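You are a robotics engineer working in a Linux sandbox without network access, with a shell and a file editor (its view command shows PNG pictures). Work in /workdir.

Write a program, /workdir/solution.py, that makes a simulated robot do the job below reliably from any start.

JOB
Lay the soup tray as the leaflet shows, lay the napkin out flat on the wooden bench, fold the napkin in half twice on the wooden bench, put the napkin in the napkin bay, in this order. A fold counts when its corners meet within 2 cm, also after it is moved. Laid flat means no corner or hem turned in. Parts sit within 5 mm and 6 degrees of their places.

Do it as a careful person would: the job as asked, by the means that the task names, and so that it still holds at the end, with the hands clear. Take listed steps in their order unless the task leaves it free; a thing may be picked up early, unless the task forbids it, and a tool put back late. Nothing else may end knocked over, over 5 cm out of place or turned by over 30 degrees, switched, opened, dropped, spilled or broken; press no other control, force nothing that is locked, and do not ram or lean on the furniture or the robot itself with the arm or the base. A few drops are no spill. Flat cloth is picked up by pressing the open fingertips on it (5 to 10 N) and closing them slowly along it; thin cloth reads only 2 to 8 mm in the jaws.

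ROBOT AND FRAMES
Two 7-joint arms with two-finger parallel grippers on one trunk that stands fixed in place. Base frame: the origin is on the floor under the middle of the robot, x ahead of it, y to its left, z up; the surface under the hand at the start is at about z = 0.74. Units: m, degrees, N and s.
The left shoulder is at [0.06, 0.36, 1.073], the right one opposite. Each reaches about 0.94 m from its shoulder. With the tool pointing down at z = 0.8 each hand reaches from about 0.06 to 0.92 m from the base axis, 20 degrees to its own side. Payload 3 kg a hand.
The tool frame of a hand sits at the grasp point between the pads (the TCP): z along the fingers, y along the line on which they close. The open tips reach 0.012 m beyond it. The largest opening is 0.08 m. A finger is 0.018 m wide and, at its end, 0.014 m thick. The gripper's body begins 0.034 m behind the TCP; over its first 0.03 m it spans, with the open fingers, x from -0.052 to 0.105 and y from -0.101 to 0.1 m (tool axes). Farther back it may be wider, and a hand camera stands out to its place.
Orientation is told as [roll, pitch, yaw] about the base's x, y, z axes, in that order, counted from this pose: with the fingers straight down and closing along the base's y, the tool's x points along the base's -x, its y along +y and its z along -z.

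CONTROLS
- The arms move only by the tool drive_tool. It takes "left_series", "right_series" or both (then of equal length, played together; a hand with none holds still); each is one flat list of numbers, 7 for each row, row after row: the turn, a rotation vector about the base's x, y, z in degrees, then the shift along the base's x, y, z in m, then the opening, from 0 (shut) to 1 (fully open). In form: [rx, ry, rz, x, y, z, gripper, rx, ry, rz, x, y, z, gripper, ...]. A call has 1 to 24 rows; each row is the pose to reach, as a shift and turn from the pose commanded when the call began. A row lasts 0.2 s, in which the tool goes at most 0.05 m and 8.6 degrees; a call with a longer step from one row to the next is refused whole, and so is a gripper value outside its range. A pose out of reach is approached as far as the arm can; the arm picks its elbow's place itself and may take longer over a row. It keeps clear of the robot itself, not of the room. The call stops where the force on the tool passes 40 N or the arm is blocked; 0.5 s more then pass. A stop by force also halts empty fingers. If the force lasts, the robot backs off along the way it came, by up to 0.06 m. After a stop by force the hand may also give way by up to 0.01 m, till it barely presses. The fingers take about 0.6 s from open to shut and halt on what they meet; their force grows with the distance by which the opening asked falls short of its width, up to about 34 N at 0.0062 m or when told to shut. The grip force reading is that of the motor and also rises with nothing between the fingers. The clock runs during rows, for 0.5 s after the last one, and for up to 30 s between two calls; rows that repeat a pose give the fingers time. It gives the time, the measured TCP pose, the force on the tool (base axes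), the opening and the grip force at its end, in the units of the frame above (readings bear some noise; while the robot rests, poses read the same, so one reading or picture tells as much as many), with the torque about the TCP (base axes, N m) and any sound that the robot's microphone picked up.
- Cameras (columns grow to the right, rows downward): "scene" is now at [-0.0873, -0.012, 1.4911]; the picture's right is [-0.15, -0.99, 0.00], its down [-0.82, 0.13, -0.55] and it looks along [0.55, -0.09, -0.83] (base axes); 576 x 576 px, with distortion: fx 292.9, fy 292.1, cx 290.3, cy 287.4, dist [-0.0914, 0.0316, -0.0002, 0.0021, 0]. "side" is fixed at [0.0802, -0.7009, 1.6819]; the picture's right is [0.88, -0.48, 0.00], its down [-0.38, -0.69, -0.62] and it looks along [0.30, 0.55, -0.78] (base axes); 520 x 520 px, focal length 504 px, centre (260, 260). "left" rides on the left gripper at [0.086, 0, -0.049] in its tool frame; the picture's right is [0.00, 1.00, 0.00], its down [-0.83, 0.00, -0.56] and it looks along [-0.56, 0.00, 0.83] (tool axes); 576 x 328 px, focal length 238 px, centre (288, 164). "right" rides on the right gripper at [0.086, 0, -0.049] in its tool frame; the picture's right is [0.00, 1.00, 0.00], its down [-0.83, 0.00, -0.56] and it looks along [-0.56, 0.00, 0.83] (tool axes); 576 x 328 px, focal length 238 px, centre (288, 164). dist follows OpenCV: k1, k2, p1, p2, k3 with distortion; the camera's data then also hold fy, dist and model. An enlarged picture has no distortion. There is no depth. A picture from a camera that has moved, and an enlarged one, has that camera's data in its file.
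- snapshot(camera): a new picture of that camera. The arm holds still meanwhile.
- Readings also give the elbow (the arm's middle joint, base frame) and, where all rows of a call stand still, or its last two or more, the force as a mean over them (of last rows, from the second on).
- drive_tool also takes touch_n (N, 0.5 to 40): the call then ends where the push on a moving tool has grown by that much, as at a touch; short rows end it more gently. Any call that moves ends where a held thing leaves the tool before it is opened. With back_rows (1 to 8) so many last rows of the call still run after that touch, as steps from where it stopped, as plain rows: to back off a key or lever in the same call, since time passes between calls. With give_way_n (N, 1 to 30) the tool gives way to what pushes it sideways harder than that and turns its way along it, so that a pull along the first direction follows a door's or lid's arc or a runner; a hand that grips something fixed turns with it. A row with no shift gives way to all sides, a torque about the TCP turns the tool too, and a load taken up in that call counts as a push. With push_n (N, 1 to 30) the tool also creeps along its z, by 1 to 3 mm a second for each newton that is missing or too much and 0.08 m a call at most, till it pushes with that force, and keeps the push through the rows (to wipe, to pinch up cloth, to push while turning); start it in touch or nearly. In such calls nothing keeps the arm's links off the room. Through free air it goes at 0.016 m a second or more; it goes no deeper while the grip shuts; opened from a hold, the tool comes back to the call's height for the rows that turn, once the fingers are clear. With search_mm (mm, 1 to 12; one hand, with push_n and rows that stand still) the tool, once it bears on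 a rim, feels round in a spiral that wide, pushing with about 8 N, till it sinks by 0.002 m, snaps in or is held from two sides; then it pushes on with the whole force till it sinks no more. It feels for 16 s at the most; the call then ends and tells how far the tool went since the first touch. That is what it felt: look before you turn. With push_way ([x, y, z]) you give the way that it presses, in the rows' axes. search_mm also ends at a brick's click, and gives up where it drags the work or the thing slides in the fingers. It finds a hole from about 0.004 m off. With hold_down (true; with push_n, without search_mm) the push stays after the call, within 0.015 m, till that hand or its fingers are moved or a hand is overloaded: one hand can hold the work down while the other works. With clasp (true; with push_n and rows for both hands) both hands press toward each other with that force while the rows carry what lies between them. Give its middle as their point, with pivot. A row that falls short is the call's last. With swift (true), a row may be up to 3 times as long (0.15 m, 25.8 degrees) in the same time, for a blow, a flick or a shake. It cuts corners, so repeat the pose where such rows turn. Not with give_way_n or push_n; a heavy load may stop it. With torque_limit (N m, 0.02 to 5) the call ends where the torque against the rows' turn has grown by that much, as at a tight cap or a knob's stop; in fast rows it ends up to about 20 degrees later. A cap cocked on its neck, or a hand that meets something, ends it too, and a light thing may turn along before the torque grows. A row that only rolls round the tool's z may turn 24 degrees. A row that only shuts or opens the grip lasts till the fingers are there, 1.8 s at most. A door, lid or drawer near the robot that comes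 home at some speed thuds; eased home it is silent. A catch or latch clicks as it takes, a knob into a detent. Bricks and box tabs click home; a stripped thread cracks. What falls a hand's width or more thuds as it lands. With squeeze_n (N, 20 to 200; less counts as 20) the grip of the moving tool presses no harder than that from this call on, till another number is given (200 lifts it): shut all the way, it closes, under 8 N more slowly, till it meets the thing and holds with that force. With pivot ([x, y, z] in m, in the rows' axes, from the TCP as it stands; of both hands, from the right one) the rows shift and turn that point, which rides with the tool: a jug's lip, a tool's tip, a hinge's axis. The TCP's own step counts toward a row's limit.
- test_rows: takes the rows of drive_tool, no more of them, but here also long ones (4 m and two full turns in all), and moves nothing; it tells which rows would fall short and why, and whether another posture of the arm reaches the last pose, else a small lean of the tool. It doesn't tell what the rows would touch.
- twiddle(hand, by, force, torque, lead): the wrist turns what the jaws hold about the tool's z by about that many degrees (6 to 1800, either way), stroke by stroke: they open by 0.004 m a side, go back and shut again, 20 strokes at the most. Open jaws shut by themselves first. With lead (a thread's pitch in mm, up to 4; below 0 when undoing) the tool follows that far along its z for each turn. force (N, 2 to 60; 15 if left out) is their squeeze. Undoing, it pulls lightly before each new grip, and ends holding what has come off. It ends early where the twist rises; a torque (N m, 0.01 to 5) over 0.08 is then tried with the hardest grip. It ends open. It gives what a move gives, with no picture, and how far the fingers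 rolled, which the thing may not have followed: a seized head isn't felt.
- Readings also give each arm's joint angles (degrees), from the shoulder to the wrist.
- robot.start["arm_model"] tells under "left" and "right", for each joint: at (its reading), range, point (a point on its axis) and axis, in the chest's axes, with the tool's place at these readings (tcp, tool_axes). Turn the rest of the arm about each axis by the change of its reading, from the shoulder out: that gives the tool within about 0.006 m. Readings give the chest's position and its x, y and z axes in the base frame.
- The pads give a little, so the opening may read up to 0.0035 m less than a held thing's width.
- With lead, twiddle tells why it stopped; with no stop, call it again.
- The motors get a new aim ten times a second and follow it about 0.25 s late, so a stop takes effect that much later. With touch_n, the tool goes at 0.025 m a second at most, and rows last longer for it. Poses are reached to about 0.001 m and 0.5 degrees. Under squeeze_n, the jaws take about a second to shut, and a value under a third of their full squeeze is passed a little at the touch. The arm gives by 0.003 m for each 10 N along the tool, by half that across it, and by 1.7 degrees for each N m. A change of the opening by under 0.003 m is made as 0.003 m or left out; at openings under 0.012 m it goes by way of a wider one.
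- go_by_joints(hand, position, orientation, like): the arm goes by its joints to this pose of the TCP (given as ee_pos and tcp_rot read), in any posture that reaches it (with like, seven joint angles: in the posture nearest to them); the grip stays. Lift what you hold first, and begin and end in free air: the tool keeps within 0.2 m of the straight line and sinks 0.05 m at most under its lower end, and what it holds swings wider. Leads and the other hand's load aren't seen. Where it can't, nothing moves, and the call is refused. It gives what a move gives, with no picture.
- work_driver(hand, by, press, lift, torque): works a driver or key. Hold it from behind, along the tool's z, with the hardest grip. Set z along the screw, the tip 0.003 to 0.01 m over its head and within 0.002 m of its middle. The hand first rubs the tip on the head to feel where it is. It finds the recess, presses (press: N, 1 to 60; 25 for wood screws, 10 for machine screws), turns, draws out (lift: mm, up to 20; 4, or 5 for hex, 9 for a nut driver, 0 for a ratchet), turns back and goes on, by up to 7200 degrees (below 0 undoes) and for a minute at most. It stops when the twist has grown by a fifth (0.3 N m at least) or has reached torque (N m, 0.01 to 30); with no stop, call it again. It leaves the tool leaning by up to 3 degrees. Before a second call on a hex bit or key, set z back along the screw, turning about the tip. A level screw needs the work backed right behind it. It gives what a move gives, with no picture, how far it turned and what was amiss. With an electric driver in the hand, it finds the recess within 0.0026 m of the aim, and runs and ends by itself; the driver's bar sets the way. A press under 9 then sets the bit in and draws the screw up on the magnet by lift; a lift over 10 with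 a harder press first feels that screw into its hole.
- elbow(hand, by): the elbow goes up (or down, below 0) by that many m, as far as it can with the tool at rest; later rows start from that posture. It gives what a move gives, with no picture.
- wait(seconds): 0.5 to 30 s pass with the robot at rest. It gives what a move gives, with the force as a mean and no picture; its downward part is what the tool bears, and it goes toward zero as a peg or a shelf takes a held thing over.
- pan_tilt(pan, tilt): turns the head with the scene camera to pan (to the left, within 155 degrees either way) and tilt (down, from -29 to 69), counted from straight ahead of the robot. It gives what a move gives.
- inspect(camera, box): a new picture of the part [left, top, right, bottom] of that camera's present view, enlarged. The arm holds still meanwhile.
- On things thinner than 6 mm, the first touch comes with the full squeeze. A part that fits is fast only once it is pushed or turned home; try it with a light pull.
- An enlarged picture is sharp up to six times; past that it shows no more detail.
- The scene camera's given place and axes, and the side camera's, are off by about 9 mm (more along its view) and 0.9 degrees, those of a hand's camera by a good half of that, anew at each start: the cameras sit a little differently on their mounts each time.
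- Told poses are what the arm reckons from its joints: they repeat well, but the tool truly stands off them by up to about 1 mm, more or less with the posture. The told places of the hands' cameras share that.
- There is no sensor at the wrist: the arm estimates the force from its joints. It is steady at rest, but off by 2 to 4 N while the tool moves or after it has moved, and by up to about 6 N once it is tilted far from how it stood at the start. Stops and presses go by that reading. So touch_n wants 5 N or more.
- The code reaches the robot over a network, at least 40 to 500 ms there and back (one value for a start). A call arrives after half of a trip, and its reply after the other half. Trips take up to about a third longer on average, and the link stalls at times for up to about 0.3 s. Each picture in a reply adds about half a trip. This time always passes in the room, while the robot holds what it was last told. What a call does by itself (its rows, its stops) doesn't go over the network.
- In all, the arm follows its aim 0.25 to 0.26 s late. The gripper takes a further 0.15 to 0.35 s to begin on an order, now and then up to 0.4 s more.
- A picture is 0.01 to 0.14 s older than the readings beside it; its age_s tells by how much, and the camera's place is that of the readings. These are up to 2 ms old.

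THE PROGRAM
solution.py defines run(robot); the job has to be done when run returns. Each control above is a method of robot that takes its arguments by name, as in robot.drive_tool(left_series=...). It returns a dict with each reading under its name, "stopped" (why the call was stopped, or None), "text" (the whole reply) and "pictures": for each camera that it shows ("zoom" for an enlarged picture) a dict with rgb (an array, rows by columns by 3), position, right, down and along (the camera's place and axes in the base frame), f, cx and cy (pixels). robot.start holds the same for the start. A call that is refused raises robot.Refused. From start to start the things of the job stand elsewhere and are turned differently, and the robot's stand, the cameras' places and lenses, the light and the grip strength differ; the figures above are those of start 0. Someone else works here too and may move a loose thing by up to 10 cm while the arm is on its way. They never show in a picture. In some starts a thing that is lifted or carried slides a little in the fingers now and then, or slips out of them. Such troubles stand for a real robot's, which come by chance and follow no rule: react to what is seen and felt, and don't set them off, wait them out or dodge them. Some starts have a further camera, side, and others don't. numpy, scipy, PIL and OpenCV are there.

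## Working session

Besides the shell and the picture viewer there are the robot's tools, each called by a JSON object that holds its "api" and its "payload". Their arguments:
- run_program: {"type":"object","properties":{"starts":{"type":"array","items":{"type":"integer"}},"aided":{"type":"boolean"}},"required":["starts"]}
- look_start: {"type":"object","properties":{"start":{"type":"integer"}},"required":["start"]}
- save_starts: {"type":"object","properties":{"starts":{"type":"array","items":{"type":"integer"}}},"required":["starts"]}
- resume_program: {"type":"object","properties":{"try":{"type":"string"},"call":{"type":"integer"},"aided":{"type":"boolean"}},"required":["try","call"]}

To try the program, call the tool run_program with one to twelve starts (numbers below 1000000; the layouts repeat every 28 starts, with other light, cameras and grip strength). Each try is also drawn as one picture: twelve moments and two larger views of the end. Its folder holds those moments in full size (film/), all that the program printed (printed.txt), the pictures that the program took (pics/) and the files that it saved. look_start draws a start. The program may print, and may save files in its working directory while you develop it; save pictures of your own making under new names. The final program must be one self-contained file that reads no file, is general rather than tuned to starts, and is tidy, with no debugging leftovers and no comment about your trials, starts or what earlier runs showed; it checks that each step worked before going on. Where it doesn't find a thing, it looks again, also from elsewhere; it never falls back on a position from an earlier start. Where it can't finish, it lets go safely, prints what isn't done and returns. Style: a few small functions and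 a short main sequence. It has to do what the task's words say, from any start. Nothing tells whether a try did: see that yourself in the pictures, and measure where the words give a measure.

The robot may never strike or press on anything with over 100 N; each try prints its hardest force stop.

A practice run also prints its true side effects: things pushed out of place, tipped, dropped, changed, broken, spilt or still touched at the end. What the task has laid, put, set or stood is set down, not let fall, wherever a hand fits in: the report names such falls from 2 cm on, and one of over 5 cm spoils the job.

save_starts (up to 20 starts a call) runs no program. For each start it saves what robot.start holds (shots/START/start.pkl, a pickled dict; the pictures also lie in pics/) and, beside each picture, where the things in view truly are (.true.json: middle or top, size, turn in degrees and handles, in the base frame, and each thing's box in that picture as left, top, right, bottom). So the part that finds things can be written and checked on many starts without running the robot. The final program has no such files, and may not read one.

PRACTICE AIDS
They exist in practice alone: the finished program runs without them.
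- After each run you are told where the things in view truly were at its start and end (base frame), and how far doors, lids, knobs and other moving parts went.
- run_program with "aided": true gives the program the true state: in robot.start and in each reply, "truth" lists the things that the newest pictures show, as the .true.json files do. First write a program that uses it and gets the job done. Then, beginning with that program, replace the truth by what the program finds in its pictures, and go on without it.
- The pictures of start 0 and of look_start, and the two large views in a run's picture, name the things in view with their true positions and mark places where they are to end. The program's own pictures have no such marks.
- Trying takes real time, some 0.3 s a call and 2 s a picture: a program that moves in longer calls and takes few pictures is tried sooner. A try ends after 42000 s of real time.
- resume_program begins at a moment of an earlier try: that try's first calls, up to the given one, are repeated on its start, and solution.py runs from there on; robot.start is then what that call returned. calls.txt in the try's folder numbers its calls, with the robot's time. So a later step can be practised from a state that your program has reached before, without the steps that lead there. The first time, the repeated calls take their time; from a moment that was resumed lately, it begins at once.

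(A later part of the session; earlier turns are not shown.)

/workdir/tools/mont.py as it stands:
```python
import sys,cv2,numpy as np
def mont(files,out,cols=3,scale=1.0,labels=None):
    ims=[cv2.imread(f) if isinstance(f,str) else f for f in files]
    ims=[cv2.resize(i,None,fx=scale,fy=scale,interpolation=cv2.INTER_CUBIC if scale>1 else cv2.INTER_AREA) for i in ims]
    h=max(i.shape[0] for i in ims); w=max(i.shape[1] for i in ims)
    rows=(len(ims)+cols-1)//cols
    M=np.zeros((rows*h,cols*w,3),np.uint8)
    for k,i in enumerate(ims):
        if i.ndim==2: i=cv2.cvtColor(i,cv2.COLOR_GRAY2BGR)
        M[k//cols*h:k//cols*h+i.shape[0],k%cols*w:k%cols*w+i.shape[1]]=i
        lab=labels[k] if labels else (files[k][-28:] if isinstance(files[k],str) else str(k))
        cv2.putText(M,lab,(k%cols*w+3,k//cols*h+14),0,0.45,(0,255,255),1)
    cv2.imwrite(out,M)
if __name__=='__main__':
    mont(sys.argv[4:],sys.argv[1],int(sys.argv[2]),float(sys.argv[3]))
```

```bash
cd /workdir && cd runs/048_start6 && cat log.txt && cd ../.. && python tools/mont.py view/a.png 4 0.8 runs/048_start6/s0*_l.png runs/048_start6/s0*_r.png
```

```text
  go t=116.3 r=525   (r [0.379 -0.1795 1.03] [0.1 -0.5 60.3] err 1.2 [-0.4 -1 -0.8] 0.0799 0)
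  go t=119.7 r=529   (l [0.5559 0.3508 1.072] [-0.1 33.8 -0.3] err 1.2 [-0.8 -1.2 -1.9] 0.0801 0.1)
  view 1 left [22.9 14.1 -24.4 99.2 4.3 101.8 -3.4]
 sheet v1 share 0.978 whole 1 [0.4431 0.3951] NAP open 0.95 top 0.750 d [307, 284, 296, 299, 428, 411] K [[594, 240, 741], [288, 265, 742], [298, 549, 745], [594, 539, 741]]
flat? 0.9781 [0.3015 0.2945 0.2907 0.299] [0.0062 0.0043 0.0012 0.007] 0.8556
flat True
take 1 2 [0.333 0.4056] 87.98 0.1281
  go t=124.7 r=536   (l [0.3136 0.5827 0.9134] [0.6 0.2 -91.9] err 2.1 [-0.1 0.9 -1.4] 0.0519 0.2)
repose left [0.3131 0.5845 0.9144] (-7.1 -24.3 -40.5 165.8 -26.8 35.6 -114.8)
  go t=129.8 r=543   (r [0.3 0.2284 0.914] [-0.7 0.4 88] err 0.7 [-3 -1.7 -1] 0.0519 0.1)
repose right [0.3006 0.2285 0.9144] (65.8 25.6 2.2 107.4 -1.8 46.8 -19)
  go t=132.9 r=547   (l [0.3115 0.5346 0.7649] [0.6 -0.1 -92.2] err 0.5 [1.1 0.5 -0.8] 0.0519 0.1) (r [0.3024 0.2775 0.7645] [-0.7 0.1 87.9] err 1 [-1.6 -2.4 -1.5] 0.0519 0)
  go t=134.7 r=553  {'push_n': 6} (l [0.3114 0.5346 0.7542] [0.7 -0.2 -92.1] err 10.7 [0.1 -0.3 -0.3] 0.0519 0) (r [0.3027 0.2787 0.7529] [-1 0 87.8] err 11.7 [-3.1 -3.7 8] 0.0519 0.2)
  go t=136.1 r=559  {'push_n': 10} (l [0.3114 0.5343 0.753] [1 -0.1 -92.1] err 1.2 [0 0.2 11.7] 0.0519 0.2) (r [0.3027 0.2787 0.7529] [-1 -0.1 87.9] err 0 [-3 -3.9 10.5] 0.0519 0.1)
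pressed {'left': np.float64(0.0005764325258685865), 'right': np.float64(0.0004764325258685975)} torque {'left': (-0.0, np.float64(0.1)), 'right': (-0.15, np.float64(0.14))}
  pressed (0.0519 0.0519) NAP open 0.95 top 0.750 d [307, 284, 296, 299, 428, 411] K [[594, 240, 741], [288, 265, 742], [298, 549, 746], [594, 539, 741]]
  go t=140.9 r=592  {'push_n': 10} (l [0.3315 0.5344 0.7534] [1.4 0 -91.8] err 0.9 [-2.4 -0.6 11.2] 0.0099 0) (r [0.3228 0.2791 0.7531] [-1.6 -0.4 88.1] err 1.4 [-3.4 -1.3 11.2] 0.0101 0.1)
torque {'left': np.float64(0.16), 'right': np.float64(0.14)}
  go t=142.1 r=601  {'push_n': 4} (l [0.332 0.534 0.7535] [1.4 -0.1 -91.8] err 0.6 [1 0.1 2.5] 0.0103 0.4) (r [0.3227 0.2779 0.7532] [-1.5 -0.2 88.1] err 1.2 [-1.9 0.2 4.8] 0.0103 0.5)
  go t=143.2 r=610   (l [0.3319 0.534 0.7537] [1.4 -0.1 -92.3] err 0.8 [0.1 -0.1 0] 0.0022 4.2) (r [0.3231 0.2776 0.7533] [-1.3 0.1 88.1] err 1 [-2.9 -1.5 2.8] 0.0026 4.5)
  go t=144.6 r=620   (l [0.3318 0.5341 0.7554] [1.4 -0.1 -92.3] err 0.3 [-0.8 -0.6 -1.7] 0.0022 3.8) (r [0.3227 0.2772 0.7536] [-1.3 0.2 88.1] err 1.8 [-2 -0.8 -1] 0.0024 3.8)
  scooped (0.0022 0.0024) NAP open 0.88 top 0.765 d [264, 282, 253, 304, 400, 380] K [[584, 237, 741], [322, 266, 741], [332, 547, 765], [584, 541, 741]]
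  go t=147.7 r=649   (l [0.4377 0.53 1.045] [0 -0.1 -91.8] err 0.4 [-0.9 -0.1 -1.7] 0.0022 3.9) (r [0.4282 0.2734 1.045] [-0.2 0 87.7] err 0.7 [-1 -2 -1.5] 0.0024 3.8)
  go t=149.7 r=665   (l [0.3401 0.4585 1.044] [-0.2 0 -90] err 0.7 [1 0.5 -0.2] 0.0022 4.2) (r [0.3397 0.2024 1.045] [0 0.1 90.4] err 0.7 [-0.6 -1.5 -2] 0.0024 4.2)
  hang (0.0022 0.0024) NAP open 0.13 top 1.054 d [273, 282, 281, 296, 413, 387] K [[358, 182, 760], [340, 191, 1032], [340, 472, 1054], [354, 478, 773]]
  go t=153.6 r=693   (l [0.5853 0.458 0.8303] [0.1 0.1 -89.9] err 0.4 [-0.6 0.4 -0.6] 0.0022 4.1) (r [0.5857 0.2022 0.8315] [-0.1 0 89.9] err 1.7 [-0.4 -1.2 -0.3] 0.0024 3.2)
  go t=154.9 r=701   (l [0.5399 0.4571 0.8415] [0.1 0.1 -90] err 1.1 [1.4 0 -0.1] 0.0022 3.8) (r [0.5395 0.2015 0.8417] [-0.1 0 89.9] err 0.7 [-1.7 -1.2 -0.2] 0.0024 3.7)
  half (0.0022 0.0024) NAP open 0.60 top 0.851 d [203, 282, 193, 297, 361, 339] K [[356, 181, 741], [539, 190, 829], [540, 471, 851], [381, 477, 741]]
  go t=158.8 r=729   (l [0.4141 0.4542 0.7591] [-0.2 -0.1 -94.9] err 1.2 [1.4 0.8 -0.6] 0.0022 3.8) (r [0.3926 0.1987 0.7581] [0.2 -0.3 85.4] err 0.3 [0 -1 -1.7] 0.0024 4.2)
  laid (0.0022 0.0024) NAP open 0.48 top 0.776 d [57, 283, 45, 307, 305, 291] K [[337, 173, 741], [392, 186, 745], [415, 467, 768], [380, 477, 741]]
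  go t=160.8 r=744   (l [0.4068 0.4548 0.7607] [-0.2 -0.1 -94.9] err 0.8 [2 0.3 -0.3] 0.0352 0.1) (r [0.3849 0.1986 0.7597] [0.2 -0.3 85.4] err 0.9 [-1.1 -2.3 -2.1] 0.0348 0)
  opened (0.0352 0.0348) NAP open 0.49 top 0.776 d [39, 287, 25, 305, 304, 290] K [[338, 174, 741], [375, 186, 743], [394, 472, 761], [379, 476, 741]]
  go t=162.3 r=754   (l [0.406 0.4552 0.8204] [-0.3 -0.1 -94.8] err 0.9 [0.5 -1.1 -1.2] 0.0352 0.1) (r [0.3853 0.1989 0.82] [0.2 -0.3 85.4] err 0.6 [-1.1 -3 -1.2] 0.0348 0)
  released (0.0352 0.0348) NAP open 0.49 top 0.776 d [39, 285, 16, 306, 301, 291] K [[338, 174, 741], [375, 186, 743], [387, 471, 753], [379, 477, 741]]
  go t=165.7 r=762   (r [0.3789 -0.1803 1.03] [-0.1 -0.1 59.7] err 1.2 [-2.4 -1 -0.7] 0.0348 0)
  go t=169.3 r=769   (l [0.5368 0.3305 0.9817] [0.3 33.8 -0.1] err 0.7 [-0.5 0.6 -1.7] 0.0796 0)
  view 2 left [41.3 18.9 -41.6 110.7 10.7 89.5 -6.1]
 sheet v2 share 0.488 whole 1 [0.4267 0.3161] NAP open 0.49 top 0.776 d [39, 285, 16, 306, 301, 291] K [[338, 174, 741], [375, 186, 743], [387, 471, 753], [379, 477, 741]]
```

```bash
cd /workdir && wc -l part/*.py && cat part/10_basics.py part/25_arms.py
```

```text
   63 part/10_basics.py
   98 part/20_views.py
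  159 part/25_arms.py
  126 part/30_tray.py
   93 part/40_ware.py
  150 part/45_find.py
  232 part/50_bench.py
  215 part/60_laying.py
   78 part/70_napkin.py
  314 part/80_folding.py
   15 part/90_main.py
 1543 total
"""Lay the soup tray, then spread the napkin, fold it twice and put it in the napkin bay."""
import copy
import itertools

import cv2
import numpy as np
from scipy.ndimage import gaussian_filter1d, map_coordinates, uniform_filter1d
from scipy.optimize import least_squares
from scipy.spatial.transform import Rotation as Rot

BENCH = 0.74
UP = np.array([0.0, 0.0, 1.0])
DOWN = np.diag([-1.0, 1.0, -1.0])
HANDS = ("left", "right")


class Unfinished(Exception):
    """A step that could not be done."""


# ---------------------------------------------------------------- geometry

def unit(v):
    return v / (np.linalg.norm(v, axis=-1, keepdims=True) + 1e-12)


def at(xy, z):
    return np.array([xy[0], xy[1], z])


def heading(v):
    return np.degrees(np.arctan2(v[1], v[0]))


def towards(degrees):
    return np.array([np.cos(np.radians(degrees)), np.sin(np.radians(degrees))])


def turn(axis, degrees):
    return Rot.from_rotvec(unit(np.asarray(axis, float)) * degrees, degrees=True).as_matrix()


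def angle(a, b):
    return np.degrees(np.arccos(np.clip(unit(a) @ unit(b), -1, 1)))


def swing(a, b):
    """The smallest rotation that takes direction a to direction b."""
    axis = np.cross(a, b)
    return turn(axis if np.linalg.norm(axis) > 1e-9 else np.cross(a, [0.6, 0.8, 0.01]), angle(a, b))


def tool(yaw, pitch=0.0):
    """Fingers down, the camera towards yaw + 180; pitch raises the camera's side."""
    return turn(UP, yaw) @ turn([0, 1, 0], pitch) @ DOWN


def distance(a, b):
    return np.linalg.norm(np.subtract(a[:2], b[:2]))


def ramp(values, low, high):
    return np.clip((values - low) / (high - low), 0, 1)


# ---------------------------------------------------------------- the arms

SHOULDER = {"left": np.array([0.06, 0.36, 1.073]), "right": np.array([0.06, -0.36, 1.073])}
LENS, SIGHT = np.array([0.086, 0.0, -0.049]), unit(np.array([-0.56, 0.0, 0.83]))
FULLY_OPEN = 0.08


def box(low, high, pitch=0.012):
    return np.array(list(itertools.product(*(np.linspace(a, b, int((b - a) / pitch) + 2) for a, b in zip(low, high)))))


BODY = np.vstack([box((-0.021, -0.102, -0.036), (0.021, 0.102, -0.035)), box((-0.02, -0.1, -0.105), (0.02, 0.1, -0.06), 0.04),
                  box((-0.053, -0.017, -0.08), (-0.03, 0.017, -0.035), 0.02), box((0.07, -0.016, -0.07), (0.104, 0.016, -0.042), 0.02),
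                  box((-0.045, -0.045, -0.15), (0.045, 0.045, -0.11), 0.05), box((-0.08, -0.08, -0.24), (0.08, 0.08, -0.17), 0.08)])
FINGER = np.vstack([box((-0.009, 0, -0.008), (0.009, 0.014, 0.012), 0.007), box((-0.01, 0.008, -0.035), (0.01, 0.026, -0.024), 0.01)])


def fingers(opening):
    return [(FINGER + [0, opening / 2, 0]) * [1, side, 1] for side in (-1, 1)]


def hand_points(opening):
    return np.vstack([BODY, *fingers(opening)])


def yaw_and_lean(hand, position, rotation):
    """The tool's yaw, taken within the range of the arm's last joint, that range's middle, and the tool's lean."""
    lean = swing(-UP, rotation[:, 2])
    middle = heading(position - 0.2 * rotation[:, 2] - SHOULDER[hand]) + (45 if hand == "right" else -45)
    yaw = middle + (heading(-(lean.T @ rotation)[:, 0]) - middle + 180) % 360 - 180
    return yaw, middle, Rot.from_matrix(lean).as_rotvec()


def stretch(hand, position, rotation):
    """How near the elbow is to fully bent or fully straight: 0 is easy, from 1 on the pose is out of reach."""
    wrist = position - 0.207 * rotation[:, 2] - SHOULDER[hand]
    along = wrist @ rotation[:, 2]
    span = np.hypot(along, np.linalg.norm(wrist - along * rotation[:, 2]) - 0.088)
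    return max(0, (0.29 - span) / 0.06, (span - 0.64) / 0.065)


def strain(hand, position, rotation):
    """The same for the elbow and the last joint together."""
    yaw, middle, _ = yaw_and_lean(hand, position, rotation)
    return max(stretch(hand, position, rotation), (abs(yaw - middle) - 100) / 45)


def eased(hand, position, rotation):
    """The pose, leant towards or away from the shoulder as far as it takes to bring it well within reach."""
    across = np.cross(UP, position - SHOULDER[hand])
    for lean in sorted(range(-40, 41, 2), key=abs):
        if stretch(hand, position, turn(across, lean) @ rotation) < 0.75:
            return position, turn(across, lean) @ rotation
    return position, rotation


def between(hand, start, end, shares):
    """Poses on the way from start to end, turning the way round that the last joint allows."""
    (yaw0, _, lean0), (yaw1, _, lean1) = yaw_and_lean(hand, *start[:2]), yaw_and_lean(hand, *end[:2])
    return [(start[0] + s * (end[0] - start[0]),
             Rot.from_rotvec(lean0 + s * (lean1 - lean0)).as_matrix() @ tool(yaw0 + s * (yaw1 - yaw0))) for s in shares]


def viewpoint(target, span, yaw, slant):
    """The tool's pose from which its camera looks at target, slant degrees off straight down."""
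    rotation = tool(yaw, 34 - slant)
    return target - rotation @ (span * SIGHT + LENS), rotation


class Arms:
    """The robot, its latest readings and what has been learnt of its hand cameras."""

    def __init__(self, robot):
        self.robot, self.state = robot, dict(robot.start)
        self.opening = {hand: FULLY_OPEN for hand in HANDS}
        self.mount = {hand: np.zeros(6) for hand in HANDS}
        self.wood = {hand: np.array([0.22, 0.35]) for hand in HANDS}

    def pose(self, hand):
        rotation = Rot.from_euler("xyz", self.state[hand + "_tcp_rot"], degrees=True).as_matrix() @ DOWN
        return np.array(self.state[hand + "_ee_pos"]), rotation

    def width(self, hand):
        return self.state[hand + "_gripper_width"]

    def path(self, goals, step, rows):
        """Rows of (position, rotation, opening) for each hand; None in a goal keeps what was before."""
        now = {hand: (*self.pose(hand), self.opening[hand]) for hand in goals[0]}
        path = {hand: [] for hand in now}
        for goal in goals:
            ends = {hand: tuple(a if b is None else b for a, b in itertools.zip_longest(now[hand], goal[hand])) for hand in now}
            count = rows
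            for hand in now:
                sweep = [Rot.from_matrix(r) for _, r in between(hand, now[hand], ends[hand], np.linspace(0, 1, 7))]
                degrees = 6 * max(np.degrees((a.inv() * b).magnitude()) for a, b in zip(sweep, sweep[1:]))
                count = max(count, int(degrees / 8) + 1, int(np.linalg.norm(ends[hand][0] - now[hand][0]) / step) + 1)
            shares = np.arange(1, count + 1) / count
            for hand in now:
                openings = now[hand][2] + shares * (ends[hand][2] - now[hand][2])
                path[hand] += [(*p, o) for p, o in zip(between(hand, now[hand], ends[hand], shares), openings)]
            now = ends
        return path

    def go(self, *goals, step=0.045, rows=1, hold=0, **options):
        """Drive through the goals, each {hand: (position, rotation, opening)}. Returns why it stopped, or None."""
        path = {hand: way + way[-1:] * hold for hand, way in self.path(goals, step, rows).items()}
        origin = {hand: self.pose(hand) for hand in path}
        for first in range(0, len(next(iter(path.values()))), 24):
            series = {}
            for hand, way in path.items():
                part, (position, rotation) = way[first:first + 24], origin[hand]
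                series[hand + "_series"] = [float(v) for p, r, opening in part for v in (
                    *Rot.from_matrix(r @ rotation.T).as_rotvec(degrees=True), *(p - position), np.clip(opening / FULLY_OPEN, 0, 1))]
                origin[hand], self.opening[hand] = part[-1][:2], part[-1][2]
            self.state.update(self.robot.drive_tool(**series, **options))
            note_move(self, path, origin, options)  # DEV
            if self.state["stopped"]:
                return self.state["stopped"]
            if "push_n" not in options and not all(self.is_at(hand, *origin[hand]) for hand in path):
                return "fell short"
        return None

    def shut(self, hands):
        """Shut the fingers till they grip with their full force."""
        for _ in range(4):
            if not self.go({hand: (None, None, 0.0) for hand in hands}, hold=2) and all(
                    self.state[hand + "_grip_force"] > 15 for hand in hands):
                return

    def is_at(self, hand, position, rotation):
        here, turned = self.pose(hand)
        return np.linalg.norm(here - position) < 0.008 and Rot.from_matrix(turned @ rotation.T).magnitude() < 0.06

    def repose(self, hand, position, rotation):
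        """Go by the joints, through free air, into the arm's natural posture for this pose."""
        yaw, middle, _ = yaw_and_lean(hand, position, rotation)
        side = 1 if hand == "right" else -1
        like = [side * (middle - side * 45), 10, 0, 125, 0, 45, side * (middle - yaw) - 45]
        try:
            self.state.update(self.robot.go_by_joints(
                hand=hand, position=position.tolist(), like=[float(joint) for joint in like],
                orientation=Rot.from_matrix(rotation @ DOWN).as_euler("xyz", degrees=True).tolist()))
            note("repose", hand, position, self.state[hand + "_joint angles"])  # DEV
        except self.robot.Refused:
            note("repose refused", hand, position)  # DEV
            return False
        return self.is_at(hand, position, rotation)

    def look(self, hand, part=None):
        """A picture by this hand's camera, or an enlarged part of one, with its own fingers masked out."""
        reply = self.robot.snapshot(camera=hand) if part is None else self.robot.inspect(camera=hand, box=part)
        view = View(reply["pictures"][hand if part is None else "zoom"], self.mount[hand], self.wood[hand])
        position, rotation = self.pose(hand)
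        for finger in fingers(self.width(hand)):
            view.free &= ~view.cover(finger @ rotation.T + position, 7)
        note_view(self, hand, reply, view)  # DEV
        return view
```

```bash
cd /workdir && cat part/70_napkin.py part/80_folding.py
```

```text
# ---------------------------------------------------------------- seeing the napkin

SIDE, PIXEL = 0.30, 0.001


class Sheet:
    """The napkin as seen from straight above. Its outline runs anticlockwise, in steps of 4 mm."""

    def __init__(self, view, middle, z):
        self.view, self.corner = view, np.asarray(middle[:2]) - 0.4
        tint, free = (ground(view, image, z, self.corner, (800, 800), PIXEL) for image in (view.tint, view.free))
        self.white = ramp(tint[..., 0], 0.8, 0.2).astype(np.float32)
        red = cv2.morphologyEx(np.uint8((tint[..., 0] > 0.4) & (tint[..., 1] < 0.05)) & free, cv2.MORPH_OPEN, np.ones((3, 3)))
        cloth = (tint[..., 0] - 2 * tint[..., 1] > 0.36) & cv2.dilate(red, disc(0.014)) & free
        cloth = cv2.morphologyEx(cloth, cv2.MORPH_CLOSE, disc(0.014))
        rim = max(cv2.findContours(cloth, cv2.RETR_EXTERNAL, cv2.CHAIN_APPROX_NONE)[0], key=cv2.contourArea, default=np.zeros((1, 1, 2), int))
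        self.mask = cv2.fillPoly(np.zeros_like(cloth), [rim], 1)
        self.share = self.mask.sum() * (PIXEL / SIDE) ** 2
        self.whole = not (cv2.dilate(self.mask, disc(0.008)) > free).any()
        rim = gaussian_filter1d(self.corner + PIXEL * rim[:, 0, ::-1], 2.5, axis=0, mode="wrap")
        run = np.r_[0, np.cumsum(np.linalg.norm(np.diff(rim, axis=0), axis=1))]
        self.outline = np.array([np.interp(np.arange(0, run[-1] + 1e-6, 0.004), run, rim[:, k]) for k in (0, 1)]).T
        self.inward = unit(np.roll(self.outline, -2, 0) - np.roll(self.outline, 2, 0))[:, ::-1] * [-1, 1]
        self.middle = (self.outline.min(0) + self.outline.max(0)) / 2

    def sample(self, image, xy):
        return map_coordinates(image, np.moveaxis((xy - self.corner) / PIXEL, -1, 0), order=1)

    def hems(self):
        """How much each place of the outline is a hem: red at first, with a white line running along behind."""
        depths = np.arange(0.008, 0.043, 0.002)
        inward = unit(gaussian_filter1d(self.inward, 2, axis=0, mode="wrap"))
        across = self.sample(self.white * self.mask, self.outline[:, None] + depths[:, None] * inward[:, None])
        across = uniform_filter1d(across, 10, axis=0, mode="wrap")
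        return ramp(across[:, depths > 0.024].max(1) - across[:, depths < 0.021].max(1), 0.2, 0.5)

    def grain(self):
        """How much each place of the outline runs along the lines of the pattern."""
        dx, dy = np.gradient(cv2.GaussianBlur(self.white, (0, 0), 2)) * cv2.erode(self.mask, disc(0.012))
        size, bearing = np.hypot(dx, dy), 4 * np.arctan2(dy, dx)
        total, cos, sin = (self.sample(cv2.GaussianBlur(size * part, (0, 0), 12), self.outline + 0.02 * self.inward)
                           for part in (1, np.cos(bearing), np.sin(bearing)))
        bearing = 4 * np.arctan2(*gaussian_filter1d(self.inward, 3, axis=0, mode="wrap").T[::-1])
        return ramp((cos * np.cos(bearing) + sin * np.sin(bearing)) / (total + 1e-6), 0.1, 0.5)

    def corners(self, line):
        """The corners of the quadrangle that fits the outline, anticlockwise; the first side runs about along line."""
        slope = -cv2.minAreaRect(np.float32(self.outline * [1000, -1000]))[2]
        slope += 90 * round((line - slope) / 90)
        lines = []
        for a in slope + np.arange(0, 360, 90):
            along, depth = (self.outline @ np.array([towards(a), towards(a + 90)]).T).T
            along, depth = ramp(along, along.min(), along.max()), ramp(depth, depth.min(), depth.max())
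            side = self.outline[(abs(along - 0.5) < 0.36) & (depth < 0.4)]
            dx, dy, x, y = cv2.fitLine(np.float32(side * 1000), cv2.DIST_HUBER, 2, 0.01, 0.01)[:, 0]
            lines.append(np.cross([x / 1000, y / 1000, 1], [dx, dy, 0]))
        crossings = np.cross(np.roll(lines, 1, axis=0), lines)
        return crossings[:, :2] / crossings[:, 2:]


def look_at_napkin(bench, xy, span=0.42):
    """The napkin as the left camera shows it from above, sought from this place on."""
    for place in (xy, (0.75, bench.left - 0.2), (0.45, bench.left - 0.22), bench.tray, (0.8, bench.left - 0.25)):
        for _ in range(3):
            slant = np.clip((place[0] - 0.55) * 120, 0, 30)
            view = bench.view("left", np.add(place[:2], (0.1 * span, 0)), span, 0, slant)
            sheet = Sheet(view.without(bench.pieces), place, FLOOR if bench.is_on_tray(place) else BENCH + 0.001)
            note_sheet(sheet)  # DEV
            if sheet.share < 0.06:
                break
            if sheet.whole and distance(sheet.middle, place) < 0.12:
                return sheet
            place, span = sheet.middle, span + 0.03
        else:
            return sheet
    raise Unfinished("the napkin was not found")


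# ---------------------------------------------------------------- handling the napkin

LOW, LEAN = BENCH + 0.023, 15
STANDBY = (np.array([0.38, -0.18, 1.03]), tool(60))
KNOB = dict(inset=10, ends=0.035, inset1=0.014, grab=0.05, push=12)  # DEV


class Grip:
    """Both hands on a line from right to left, half a span from its middle, leaning apart and closing across it."""

    def __init__(self, middle, line, half, lean=LEAN):
        self.middle, self.line, self.half, self.lean = np.asarray(middle), line, half, lean
        self.ends = middle + half * np.outer([1, -1], towards(line))
        self.poses = {hand: (at(end - side * 0.0056 * towards(line), LOW), tool(line + 90 + 90 * side, -lean))
                      for hand, side, end in zip(HANDS, (1, -1), self.ends)}

    def to(self, middle, line):
        return Grip(middle, line, self.half, self.lean)

    def __str__(self):  # DEV
        return _fmt((self.middle, self.line, self.half))  # DEV


def shifted(poses, xy, z):
    """The poses moved by this much, and leant as far as reach asks."""
    return {hand: eased(hand, position + at(xy, z), rotation) for hand, (position, rotation) in poses.items()}


def cleared(relief, poses):
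    """The poses, raised together till the hands are clear of everything."""
    rise = max(relief.rise(hand_points(0.04) @ rotation.T + position)[1] for position, rotation in poses.values())
    return shifted(poses, (0, 0), max(rise + 0.004, 0))


def effort(relief, poses, opening=0.04):
    """The cost of pressing in these poses, by room, by reach and by how stiff an arm is close to its shoulder."""
    cost = 0
    for hand, (position, rotation) in poses.items():
        strained = strain(hand, position, rotation)
        cost += relief.crowding(hand_points(opening) @ rotation.T + position) + 2 * strained ** 2 + 40 * max(strained - 0.9, 0)
        cost += 200 * max(0.355 - distance(position - 0.207 * rotation[:, 2], SHOULDER[hand]), 0)
    return cost


def is_free(bench, relief, points, margin):
    """Whether all these places are on the bare bench."""
    on_bench = (points[:, 0] > bench.front + margin) & (points[:, 1] < bench.left - margin)
    return on_bench.all() and relief.grown[(-1, *cells(points))].max() < BENCH + 0.005


def patch(middle, line, width, depth):
    """Places all over a rectangle that is so wide along line."""
    return on_tray([*middle, line], box((-width / 2, -depth / 2, 0), (width / 2, depth / 2, 0), 0.03))


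def empty_hands(arms, hands):
    return [hand for hand in hands if arms.width(hand) < 0.0006]


def hover(bench, poses, opening):
    """Bring the hands over these poses, one after the other and each in its natural posture, and then down to them."""
    arms, middle = bench.arms, np.mean([position for position, _ in poses.values()], axis=0)
    for hand, (position, rotation) in poses.items():
        above = eased(hand, position + 0.15 * UP + 0.05 * unit(position - middle), rotation)
        try:
            bench.travel(hand, *above, opening)
        except Unfinished:
            return False
        arms.repose(hand, *above)
    return not arms.go(shifted(poses, (0, 0), 0.04), poses, hold=1)


def grip_cloth(arms, hands):
    """Ease off the bench and shut the fingers. Returns the hands that are empty."""
    arms.go({hand: (arms.pose(hand)[0] + 0.001 * UP, None, 0.0) for hand in hands}, hold=2)
    weak = [hand for hand in hands if arms.state[hand + "_grip_force"] < 15 and not empty_hands(arms, [hand])]
    if weak:
        arms.go({hand: (arms.pose(hand)[0] + 0.002 * UP,) for hand in hands}, hold=3)
    return empty_hands(arms, hands)


def pinch(bench, poses, opening):
    """Press the open fingertips on the cloth and close them slowly along it. Tells whether every hand holds it."""
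    arms, empty = bench.arms, list(poses)
    if not hover(bench, poses, opening):
        return False
    for wider in (min(opening + 0.014, FULLY_OPEN), None):
        arms.go({hand: () for hand in empty}, {hand: (None, None, 0.008) for hand in empty}, rows=6, push_n=6)
        empty = grip_cloth(arms, empty)
        if not empty or not wider:
            return not empty
        note("pinch again", empty)  # DEV
        arms.go({hand: poses[hand] for hand in empty}, {hand: (None, None, wider) for hand in empty}, rows=2, hold=1)


def drape(bench, poses, way, length):
    """Lower the hanging cloth on a slope that ends at these poses, so that it comes to lie behind the hands.

    Tells whether they still held it at the end.
    """
    arms, relief, back = bench.arms, bench.relief(), -towards(way)
    arms.go(shifted(poses, (length + 0.02) * back, length + 0.012), hold=2)
    note_cloth(arms, "hang")  # DEV
    slope = [((s * (length - 0.015) + 0.02) * back, s * (length - 0.025) + 0.005) for s in (0.75, 0.5, 0.25, 0)]
    arms.go(*(cleared(relief, shifted(poses, *step)) for step in slope + [((0, 0), -0.001)]), hold=1)
    note_cloth(arms, "laid")  # DEV
    return not empty_hands(arms, poses)


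def release(bench, hands, opening=0.03):
    """Open the fingers, draw them up, and take the right hand out of the way."""
    arms = bench.arms
    poses = {hand: arms.pose(hand) for hand in hands}
    arms.go({hand: (position + 0.002 * UP, None, opening) for hand, (position, _) in poses.items()}, rows=3)
    arms.go({hand: (position + 0.06 * UP - 0.02 * rotation[:, 2],) for hand, (position, rotation) in poses.items()}, rows=3)
    note_cloth(arms, "released")  # DEV
    if "right" in hands:
        bench.travel("right", *STANDBY)


def carry(bench, start, end, way, length, floor=0.0):
    """Lift the cloth that both hands hold, swing it round, and lay it out along way with the hands ending at end."""
    arms, height, goal = bench.arms, length + 0.03, end.middle - (length + 0.02) * towards(way)
    arms.go(shifted(start.poses, (0, 0), 0.05), shifted(start.poses, (0, 0), height + 0.125 * (floor > 0)), step=0.035)
    shares = np.linspace(0, 1, int(abs(end.line - start.line) / 15) + 2)[1:]
    grips = [start.to(start.middle + s * (goal - start.middle), start.line + s * (end.line - start.line)) for s in shares]
    arms.go(*(shifted(grip.poses, (0, 0), height + 0.125 * (floor > 0)) for grip in grips), step=0.04)
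    return drape(bench, shifted(end.poses, (0, 0), floor), way, length)


def lay_by_two(bench, start, opening, end, way, length):
    """Pinch the cloth with both hands and lay it out anew. Tells whether they held it throughout."""
    done = pinch(bench, start.poses, opening)
    note_cloth(bench.arms, "pinched")  # DEV
    done = done and carry(bench, start, end, way, length)
    release(bench, HANDS)
    return done


# ---------------------------------------------------------------- spreading the napkin

def plan_square(bench):
    """The middle of the place where the napkin is spread, and the line along its near side."""
    def cost(place):
        middle, line = place
        if not is_free(bench, relief, patch(middle, line, SIDE + 0.02, SIDE + 0.02), 0.025):
            return np.inf
        ahead = towards(line - 90)
        return sum(weight * effort(relief, Grip(middle + d * ahead, line, 0.12).poses) for weight, d in ((1, -0.14), (1, 0), (0.3, 0.13)))

    relief = bench.relief()
    places = itertools.product(bench.front + np.arange(0.19, 0.35, 0.02), bench.left - np.arange(0.19, 0.41, 0.02), range(90, 65, -6))
    return min(((np.array([x, y]), line) for x, y, line in places), key=cost)


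def is_flat(sheet):
    sides = np.linalg.norm(np.diff(sheet.corners(90)[[0, 1, 2, 3, 0]], axis=0), axis=1) if sheet.share > 0.9 else [0]
    gaps = np.linalg.norm(sheet.corners(90)[:, None] - sheet.outline, axis=2).min(1) if sheet.share > 0.9 else [1]
    note("flat?", sheet.share, np.array(sides), np.array(gaps), sheet.hems().mean())  # DEV
    return sheet.share > 0.95 and min(sides) > 0.96 * SIDE and max(gaps) < 0.013 and sheet.hems().mean() > 0.75


def choose_grip(bench, sheet, tried):
    """Two places for the hands, not tried lately: far apart on one hem if possible, else at the two ends of the cloth.

    Returns the grip, the length of the hem (0 if none) and the side of the grip's line, +90 or -90, on which the cloth lies.
    """
    relief, outline, count = bench.relief(), sheet.outline, len(sheet.outline)
    first, steps = (index.ravel() for index in np.mgrid[0:count:2, 40:count // 2 + 1:2])
    chords = np.linalg.norm(outline[(first + steps) % count] - outline[first], axis=1)
    sums = np.cumsum(np.tile(np.maximum(sheet.hems(), 0.65 * sheet.grain()), 2))
    straight = (0.004 * steps < 1.03 * chords) & (chords < 1.04 * SIDE)
    hem = straight * ramp((sums[first + steps] - sums[first]) / steps, 0.35, 0.95)
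    for k in np.argsort(-chords * (1 + 3 * hem))[:2500]:
        edge, inset = hem[k] > 0.25, int(np.clip((steps[k] - 36) / 2, 2, KNOB["inset"]))
        a, b = outline[(first[k] + np.array([inset, steps[k] - inset] if edge else [0, steps[k]])) % count]
        a, b = (a, b) + (0.02 * unit(b - a)[::-1] * [-1, 1] if edge else KNOB["ends"] * unit(b - a) * [[1], [-1]])
        grip = Grip((a + b) / 2, (heading(b - a) + 20) % 180 - 20, distance(a, b) / 2)
        if not (0 < grip.line < 135 and grip.half > 0.07) or any(abs(grip.ends - ends).max() < 0.025 for ends in tried):
            continue
        if sheet.sample(sheet.mask, grip.ends).all() and is_free(bench, relief, grip.ends, 0.03) and effort(relief, grip.poses) < 8:
            return grip, chords[k] * edge, 90 * np.sign(towards(grip.line) @ (b - a))
    return None, 0, 0


def lay_by_one(bench, sheet, square, tried):
    """Pinch the cloth near its edge with the left hand and draw it out along the square's diagonal."""
    arms, relief, way = bench.arms, bench.relief(), square[1] + 145
    places = [xy for xy in (sheet.outline + KNOB["ends"] * sheet.inward)[::6]
              if sheet.sample(sheet.mask, xy + 0.012 * towards(np.arange(0, 360, 60)).T).all()
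              and xy[0] > bench.front + 0.03 and xy[1] < bench.left - 0.03 and all(abs(xy - ends).max() > 0.025 for ends in tried)]
    grips = [{"left": (at(xy, LOW + 0.008 * bench.is_on_tray(xy)), tool(yaw, pitch))}
             for xy in places or [sheet.middle] for yaw in (-120, -60, 0) for pitch in (0, -15, 15)]
    poses = min(grips, key=lambda poses: effort(relief, poses) - 10 * distance(poses["left"][0], sheet.middle))
    note("by one", poses["left"][0], effort(relief, poses))  # DEV
    if pinch(bench, poses, 0.04):
        arms.go(shifted(poses, (0, 0), 0.1), shifted(poses, 0.3 * (square[0] - poses["left"][0][:2]), 0.4))
        drape(bench, {"left": (at(square[0] + 0.17 * towards(way), LOW + 0.005), tool(way - 270))}, way, 0.37)
    release(bench, ["left"], 0.05)
    return [poses["left"][0][:2]]


def spread(bench, square, near):
    """Lay the napkin out again and again, each time by a longer stretch of hem, till it lies flat."""
    (middle, line), tried = square, []
    for _ in range(16):
        sheet = look_at_napkin(bench, near)
        if is_flat(sheet):
            return sheet
        grip, hem, side = choose_grip(bench, sheet, tried)
        note("grip", grip, hem, side)  # DEV
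        if grip is None:
            tried = tried[-2:] + lay_by_one(bench, sheet, square, tried)
        else:
            way = line - (side if hem > 0.9 * SIDE else 90 if hem else -90)
            end = grip.to(middle + 0.135 * towards(way), line)
            lay_by_two(bench, grip, 0.032 if hem > 0.9 * SIDE else 0.046, end, way, 0.29 if hem else 0.26)
            tried = tried[-2:] + [grip.ends] + ([end.ends] if hem < 0.9 * SIDE else [])
        near = middle
        if _D["sim"] > 700: break  # DEV
    raise Unfinished("the napkin could not be laid flat")


# ---------------------------------------------------------------- folding the napkin

def second_grip(spine, line, width):
    """The grip across the middle of a strip whose spine lies there along line."""
    return Grip(spine + 0.067 * towards(line + 90), line + 90, 0.068)


def plan_strip(bench):
    """The middle of the spine of the once folded napkin, and the line along it."""
    def cost(place):
        spine, line = place
        if not is_free(bench, relief, patch(spine + 0.075 * towards(line + 90), line, SIDE + 0.02, SIDE / 2 + 0.03), 0.025):
            return np.inf
        grips = Grip(spine, line, 0.135, 5), second_grip(spine, line, SIDE / 2), second_grip(spine + 0.07 * towards(line), line, SIDE / 2)
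        return sum(effort(relief, grip.poses, FULLY_OPEN) for grip in grips) + abs(line - 12) / 30

    relief = bench.relief()
    places = itertools.product(bench.front + np.arange(0.19, 0.32, 0.02), bench.left - np.arange(0.25, 0.47, 0.02), range(0, 25, 6))
    return min(((np.array([x, y]), line) for x, y, line in places), key=cost)


def fold_once(bench, sheet, strip):
    """Pinch up the flat napkin along its middle line, so that both halves hang evenly, and lay it down as a strip."""
    corners, (spine, line) = sheet.corners(80), strip
    right, left = (corners[0] + corners[3]) / 2, (corners[1] + corners[2]) / 2
    grip = Grip((right + left) / 2, heading(left - right), distance(left, right) / 2 - KNOB["inset1"], 5)
    note("fold 1", grip, effort(bench.relief(), grip.poses))  # DEV
    if not lay_by_two(bench, grip, 0.038, grip.to(spine + 0.012 * towards(line + 90), line), line - 90, 0.14):
        return None
    return look_at_napkin(bench, spine + 0.075 * towards(line + 90), 0.36)


def fold_again(bench, sheet, line):
    """The same across the strip, with the fingers wide open so that they gather both layers."""
    corners = sheet.corners(line)
    spine, edge = corners[:2].mean(0), corners[2:].mean(0)
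    grip = second_grip(spine, heading(edge - spine) - 90, distance(edge, spine))
    way = grip.line - 90
    note("fold 2", grip, effort(bench.relief(), grip.poses, FULLY_OPEN))  # DEV
    if not lay_by_two(bench, grip, 0.076, grip.to(grip.middle + 0.07 * towards(way), grip.line), way, 0.125):
        return None
    return look_at_napkin(bench, grip.middle, 0.26)


def scoop(bench, grip):
    """Take all layers at the spine: one finger of each hand presses on the cloth and stays, the other sweeps in from beyond."""
    def poses(opening, sunk):
        tip = min(np.arcsin(0.002 / (opening + 0.014)), np.radians(4))
        shift = at((opening / 2 + 0.012 * np.sin(tip)) * towards(grip.line - 90), (opening / 2 + 0.014) * np.sin(tip))
        return {hand: (position + shift + sunk[hand], turn(at(towards(grip.line), 0), np.degrees(tip)) @ rotation, opening)
                for hand, (position, rotation) in grip.poses.items()}

    arms, wide = bench.arms, KNOB["grab"] + 0.012
    above = poses(wide, dict.fromkeys(HANDS, 0))
    if not hover(bench, {hand: pose[:2] for hand, pose in above.items()}, wide):
        return False
    arms.go({hand: () for hand in HANDS}, rows=6, push_n=6)
    sunk = {hand: arms.pose(hand)[0] - above[hand][0] for hand in HANDS}
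    note_cloth(arms, "touched")  # DEV
    arms.go(*(poses(opening, sunk) for opening in np.linspace(wide, 0.012, 9)), rows=2, push_n=KNOB["push"])
    return not grip_cloth(arms, HANDS)


def plan_bay(bench, grip):
    """Where the hands end, and the way that they go, to lay the folded napkin into the bay."""
    def cost(option):
        end, way = option
        rises = [cleared(relief, poses)["left"][0][2] - poses["left"][0][2]
                 for poses in (shifted(end.poses, -back * towards(way), 0.006 + 0.8 * back) for back in (0, 0.04, 0.08))]
        return 300 * max(rises) + effort(relief, shifted(end.poses, (0, 0), 0.15)) + abs(end.line - 90) / 100

    relief, bay = bench.relief(), on_tray(bench.tray, BAY)
    options = [(grip.to(bay + 0.033 * towards(way), line), way) for way in bench.tray[2] + np.arange(0, 360, 90)
               for line in (way + 110 + np.array([0, 180])) % 360 - 20 if line < 200]
    note("bay", [(str(option[0]), option[1], cost(option)) for option in options])  # DEV
    return min(options, key=cost)


def put_in_bay(bench, sheet, line):
    """Carry the folded napkin by its spine and lay it into the bay."""
    corners = sheet.corners(line + 90)
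    line = heading(corners[1] - corners[0])
    grip = Grip(corners[:2].mean(0) + KNOB["grab"] * towards(line + 90), line, 0.068)
    note("fold 3", grip, effort(bench.relief(), grip.poses))  # DEV
    held = scoop(bench, grip)
    note_cloth(bench.arms, "scooped")  # DEV
    held = held and carry(bench, grip, *plan_bay(bench, grip), 0.155 - KNOB["grab"] + 0.005, FLOOR - BENCH)
    release(bench, HANDS, 0.04)
    return look_at_napkin(bench, on_tray(bench.tray, BAY), 0.26) if held else None
```

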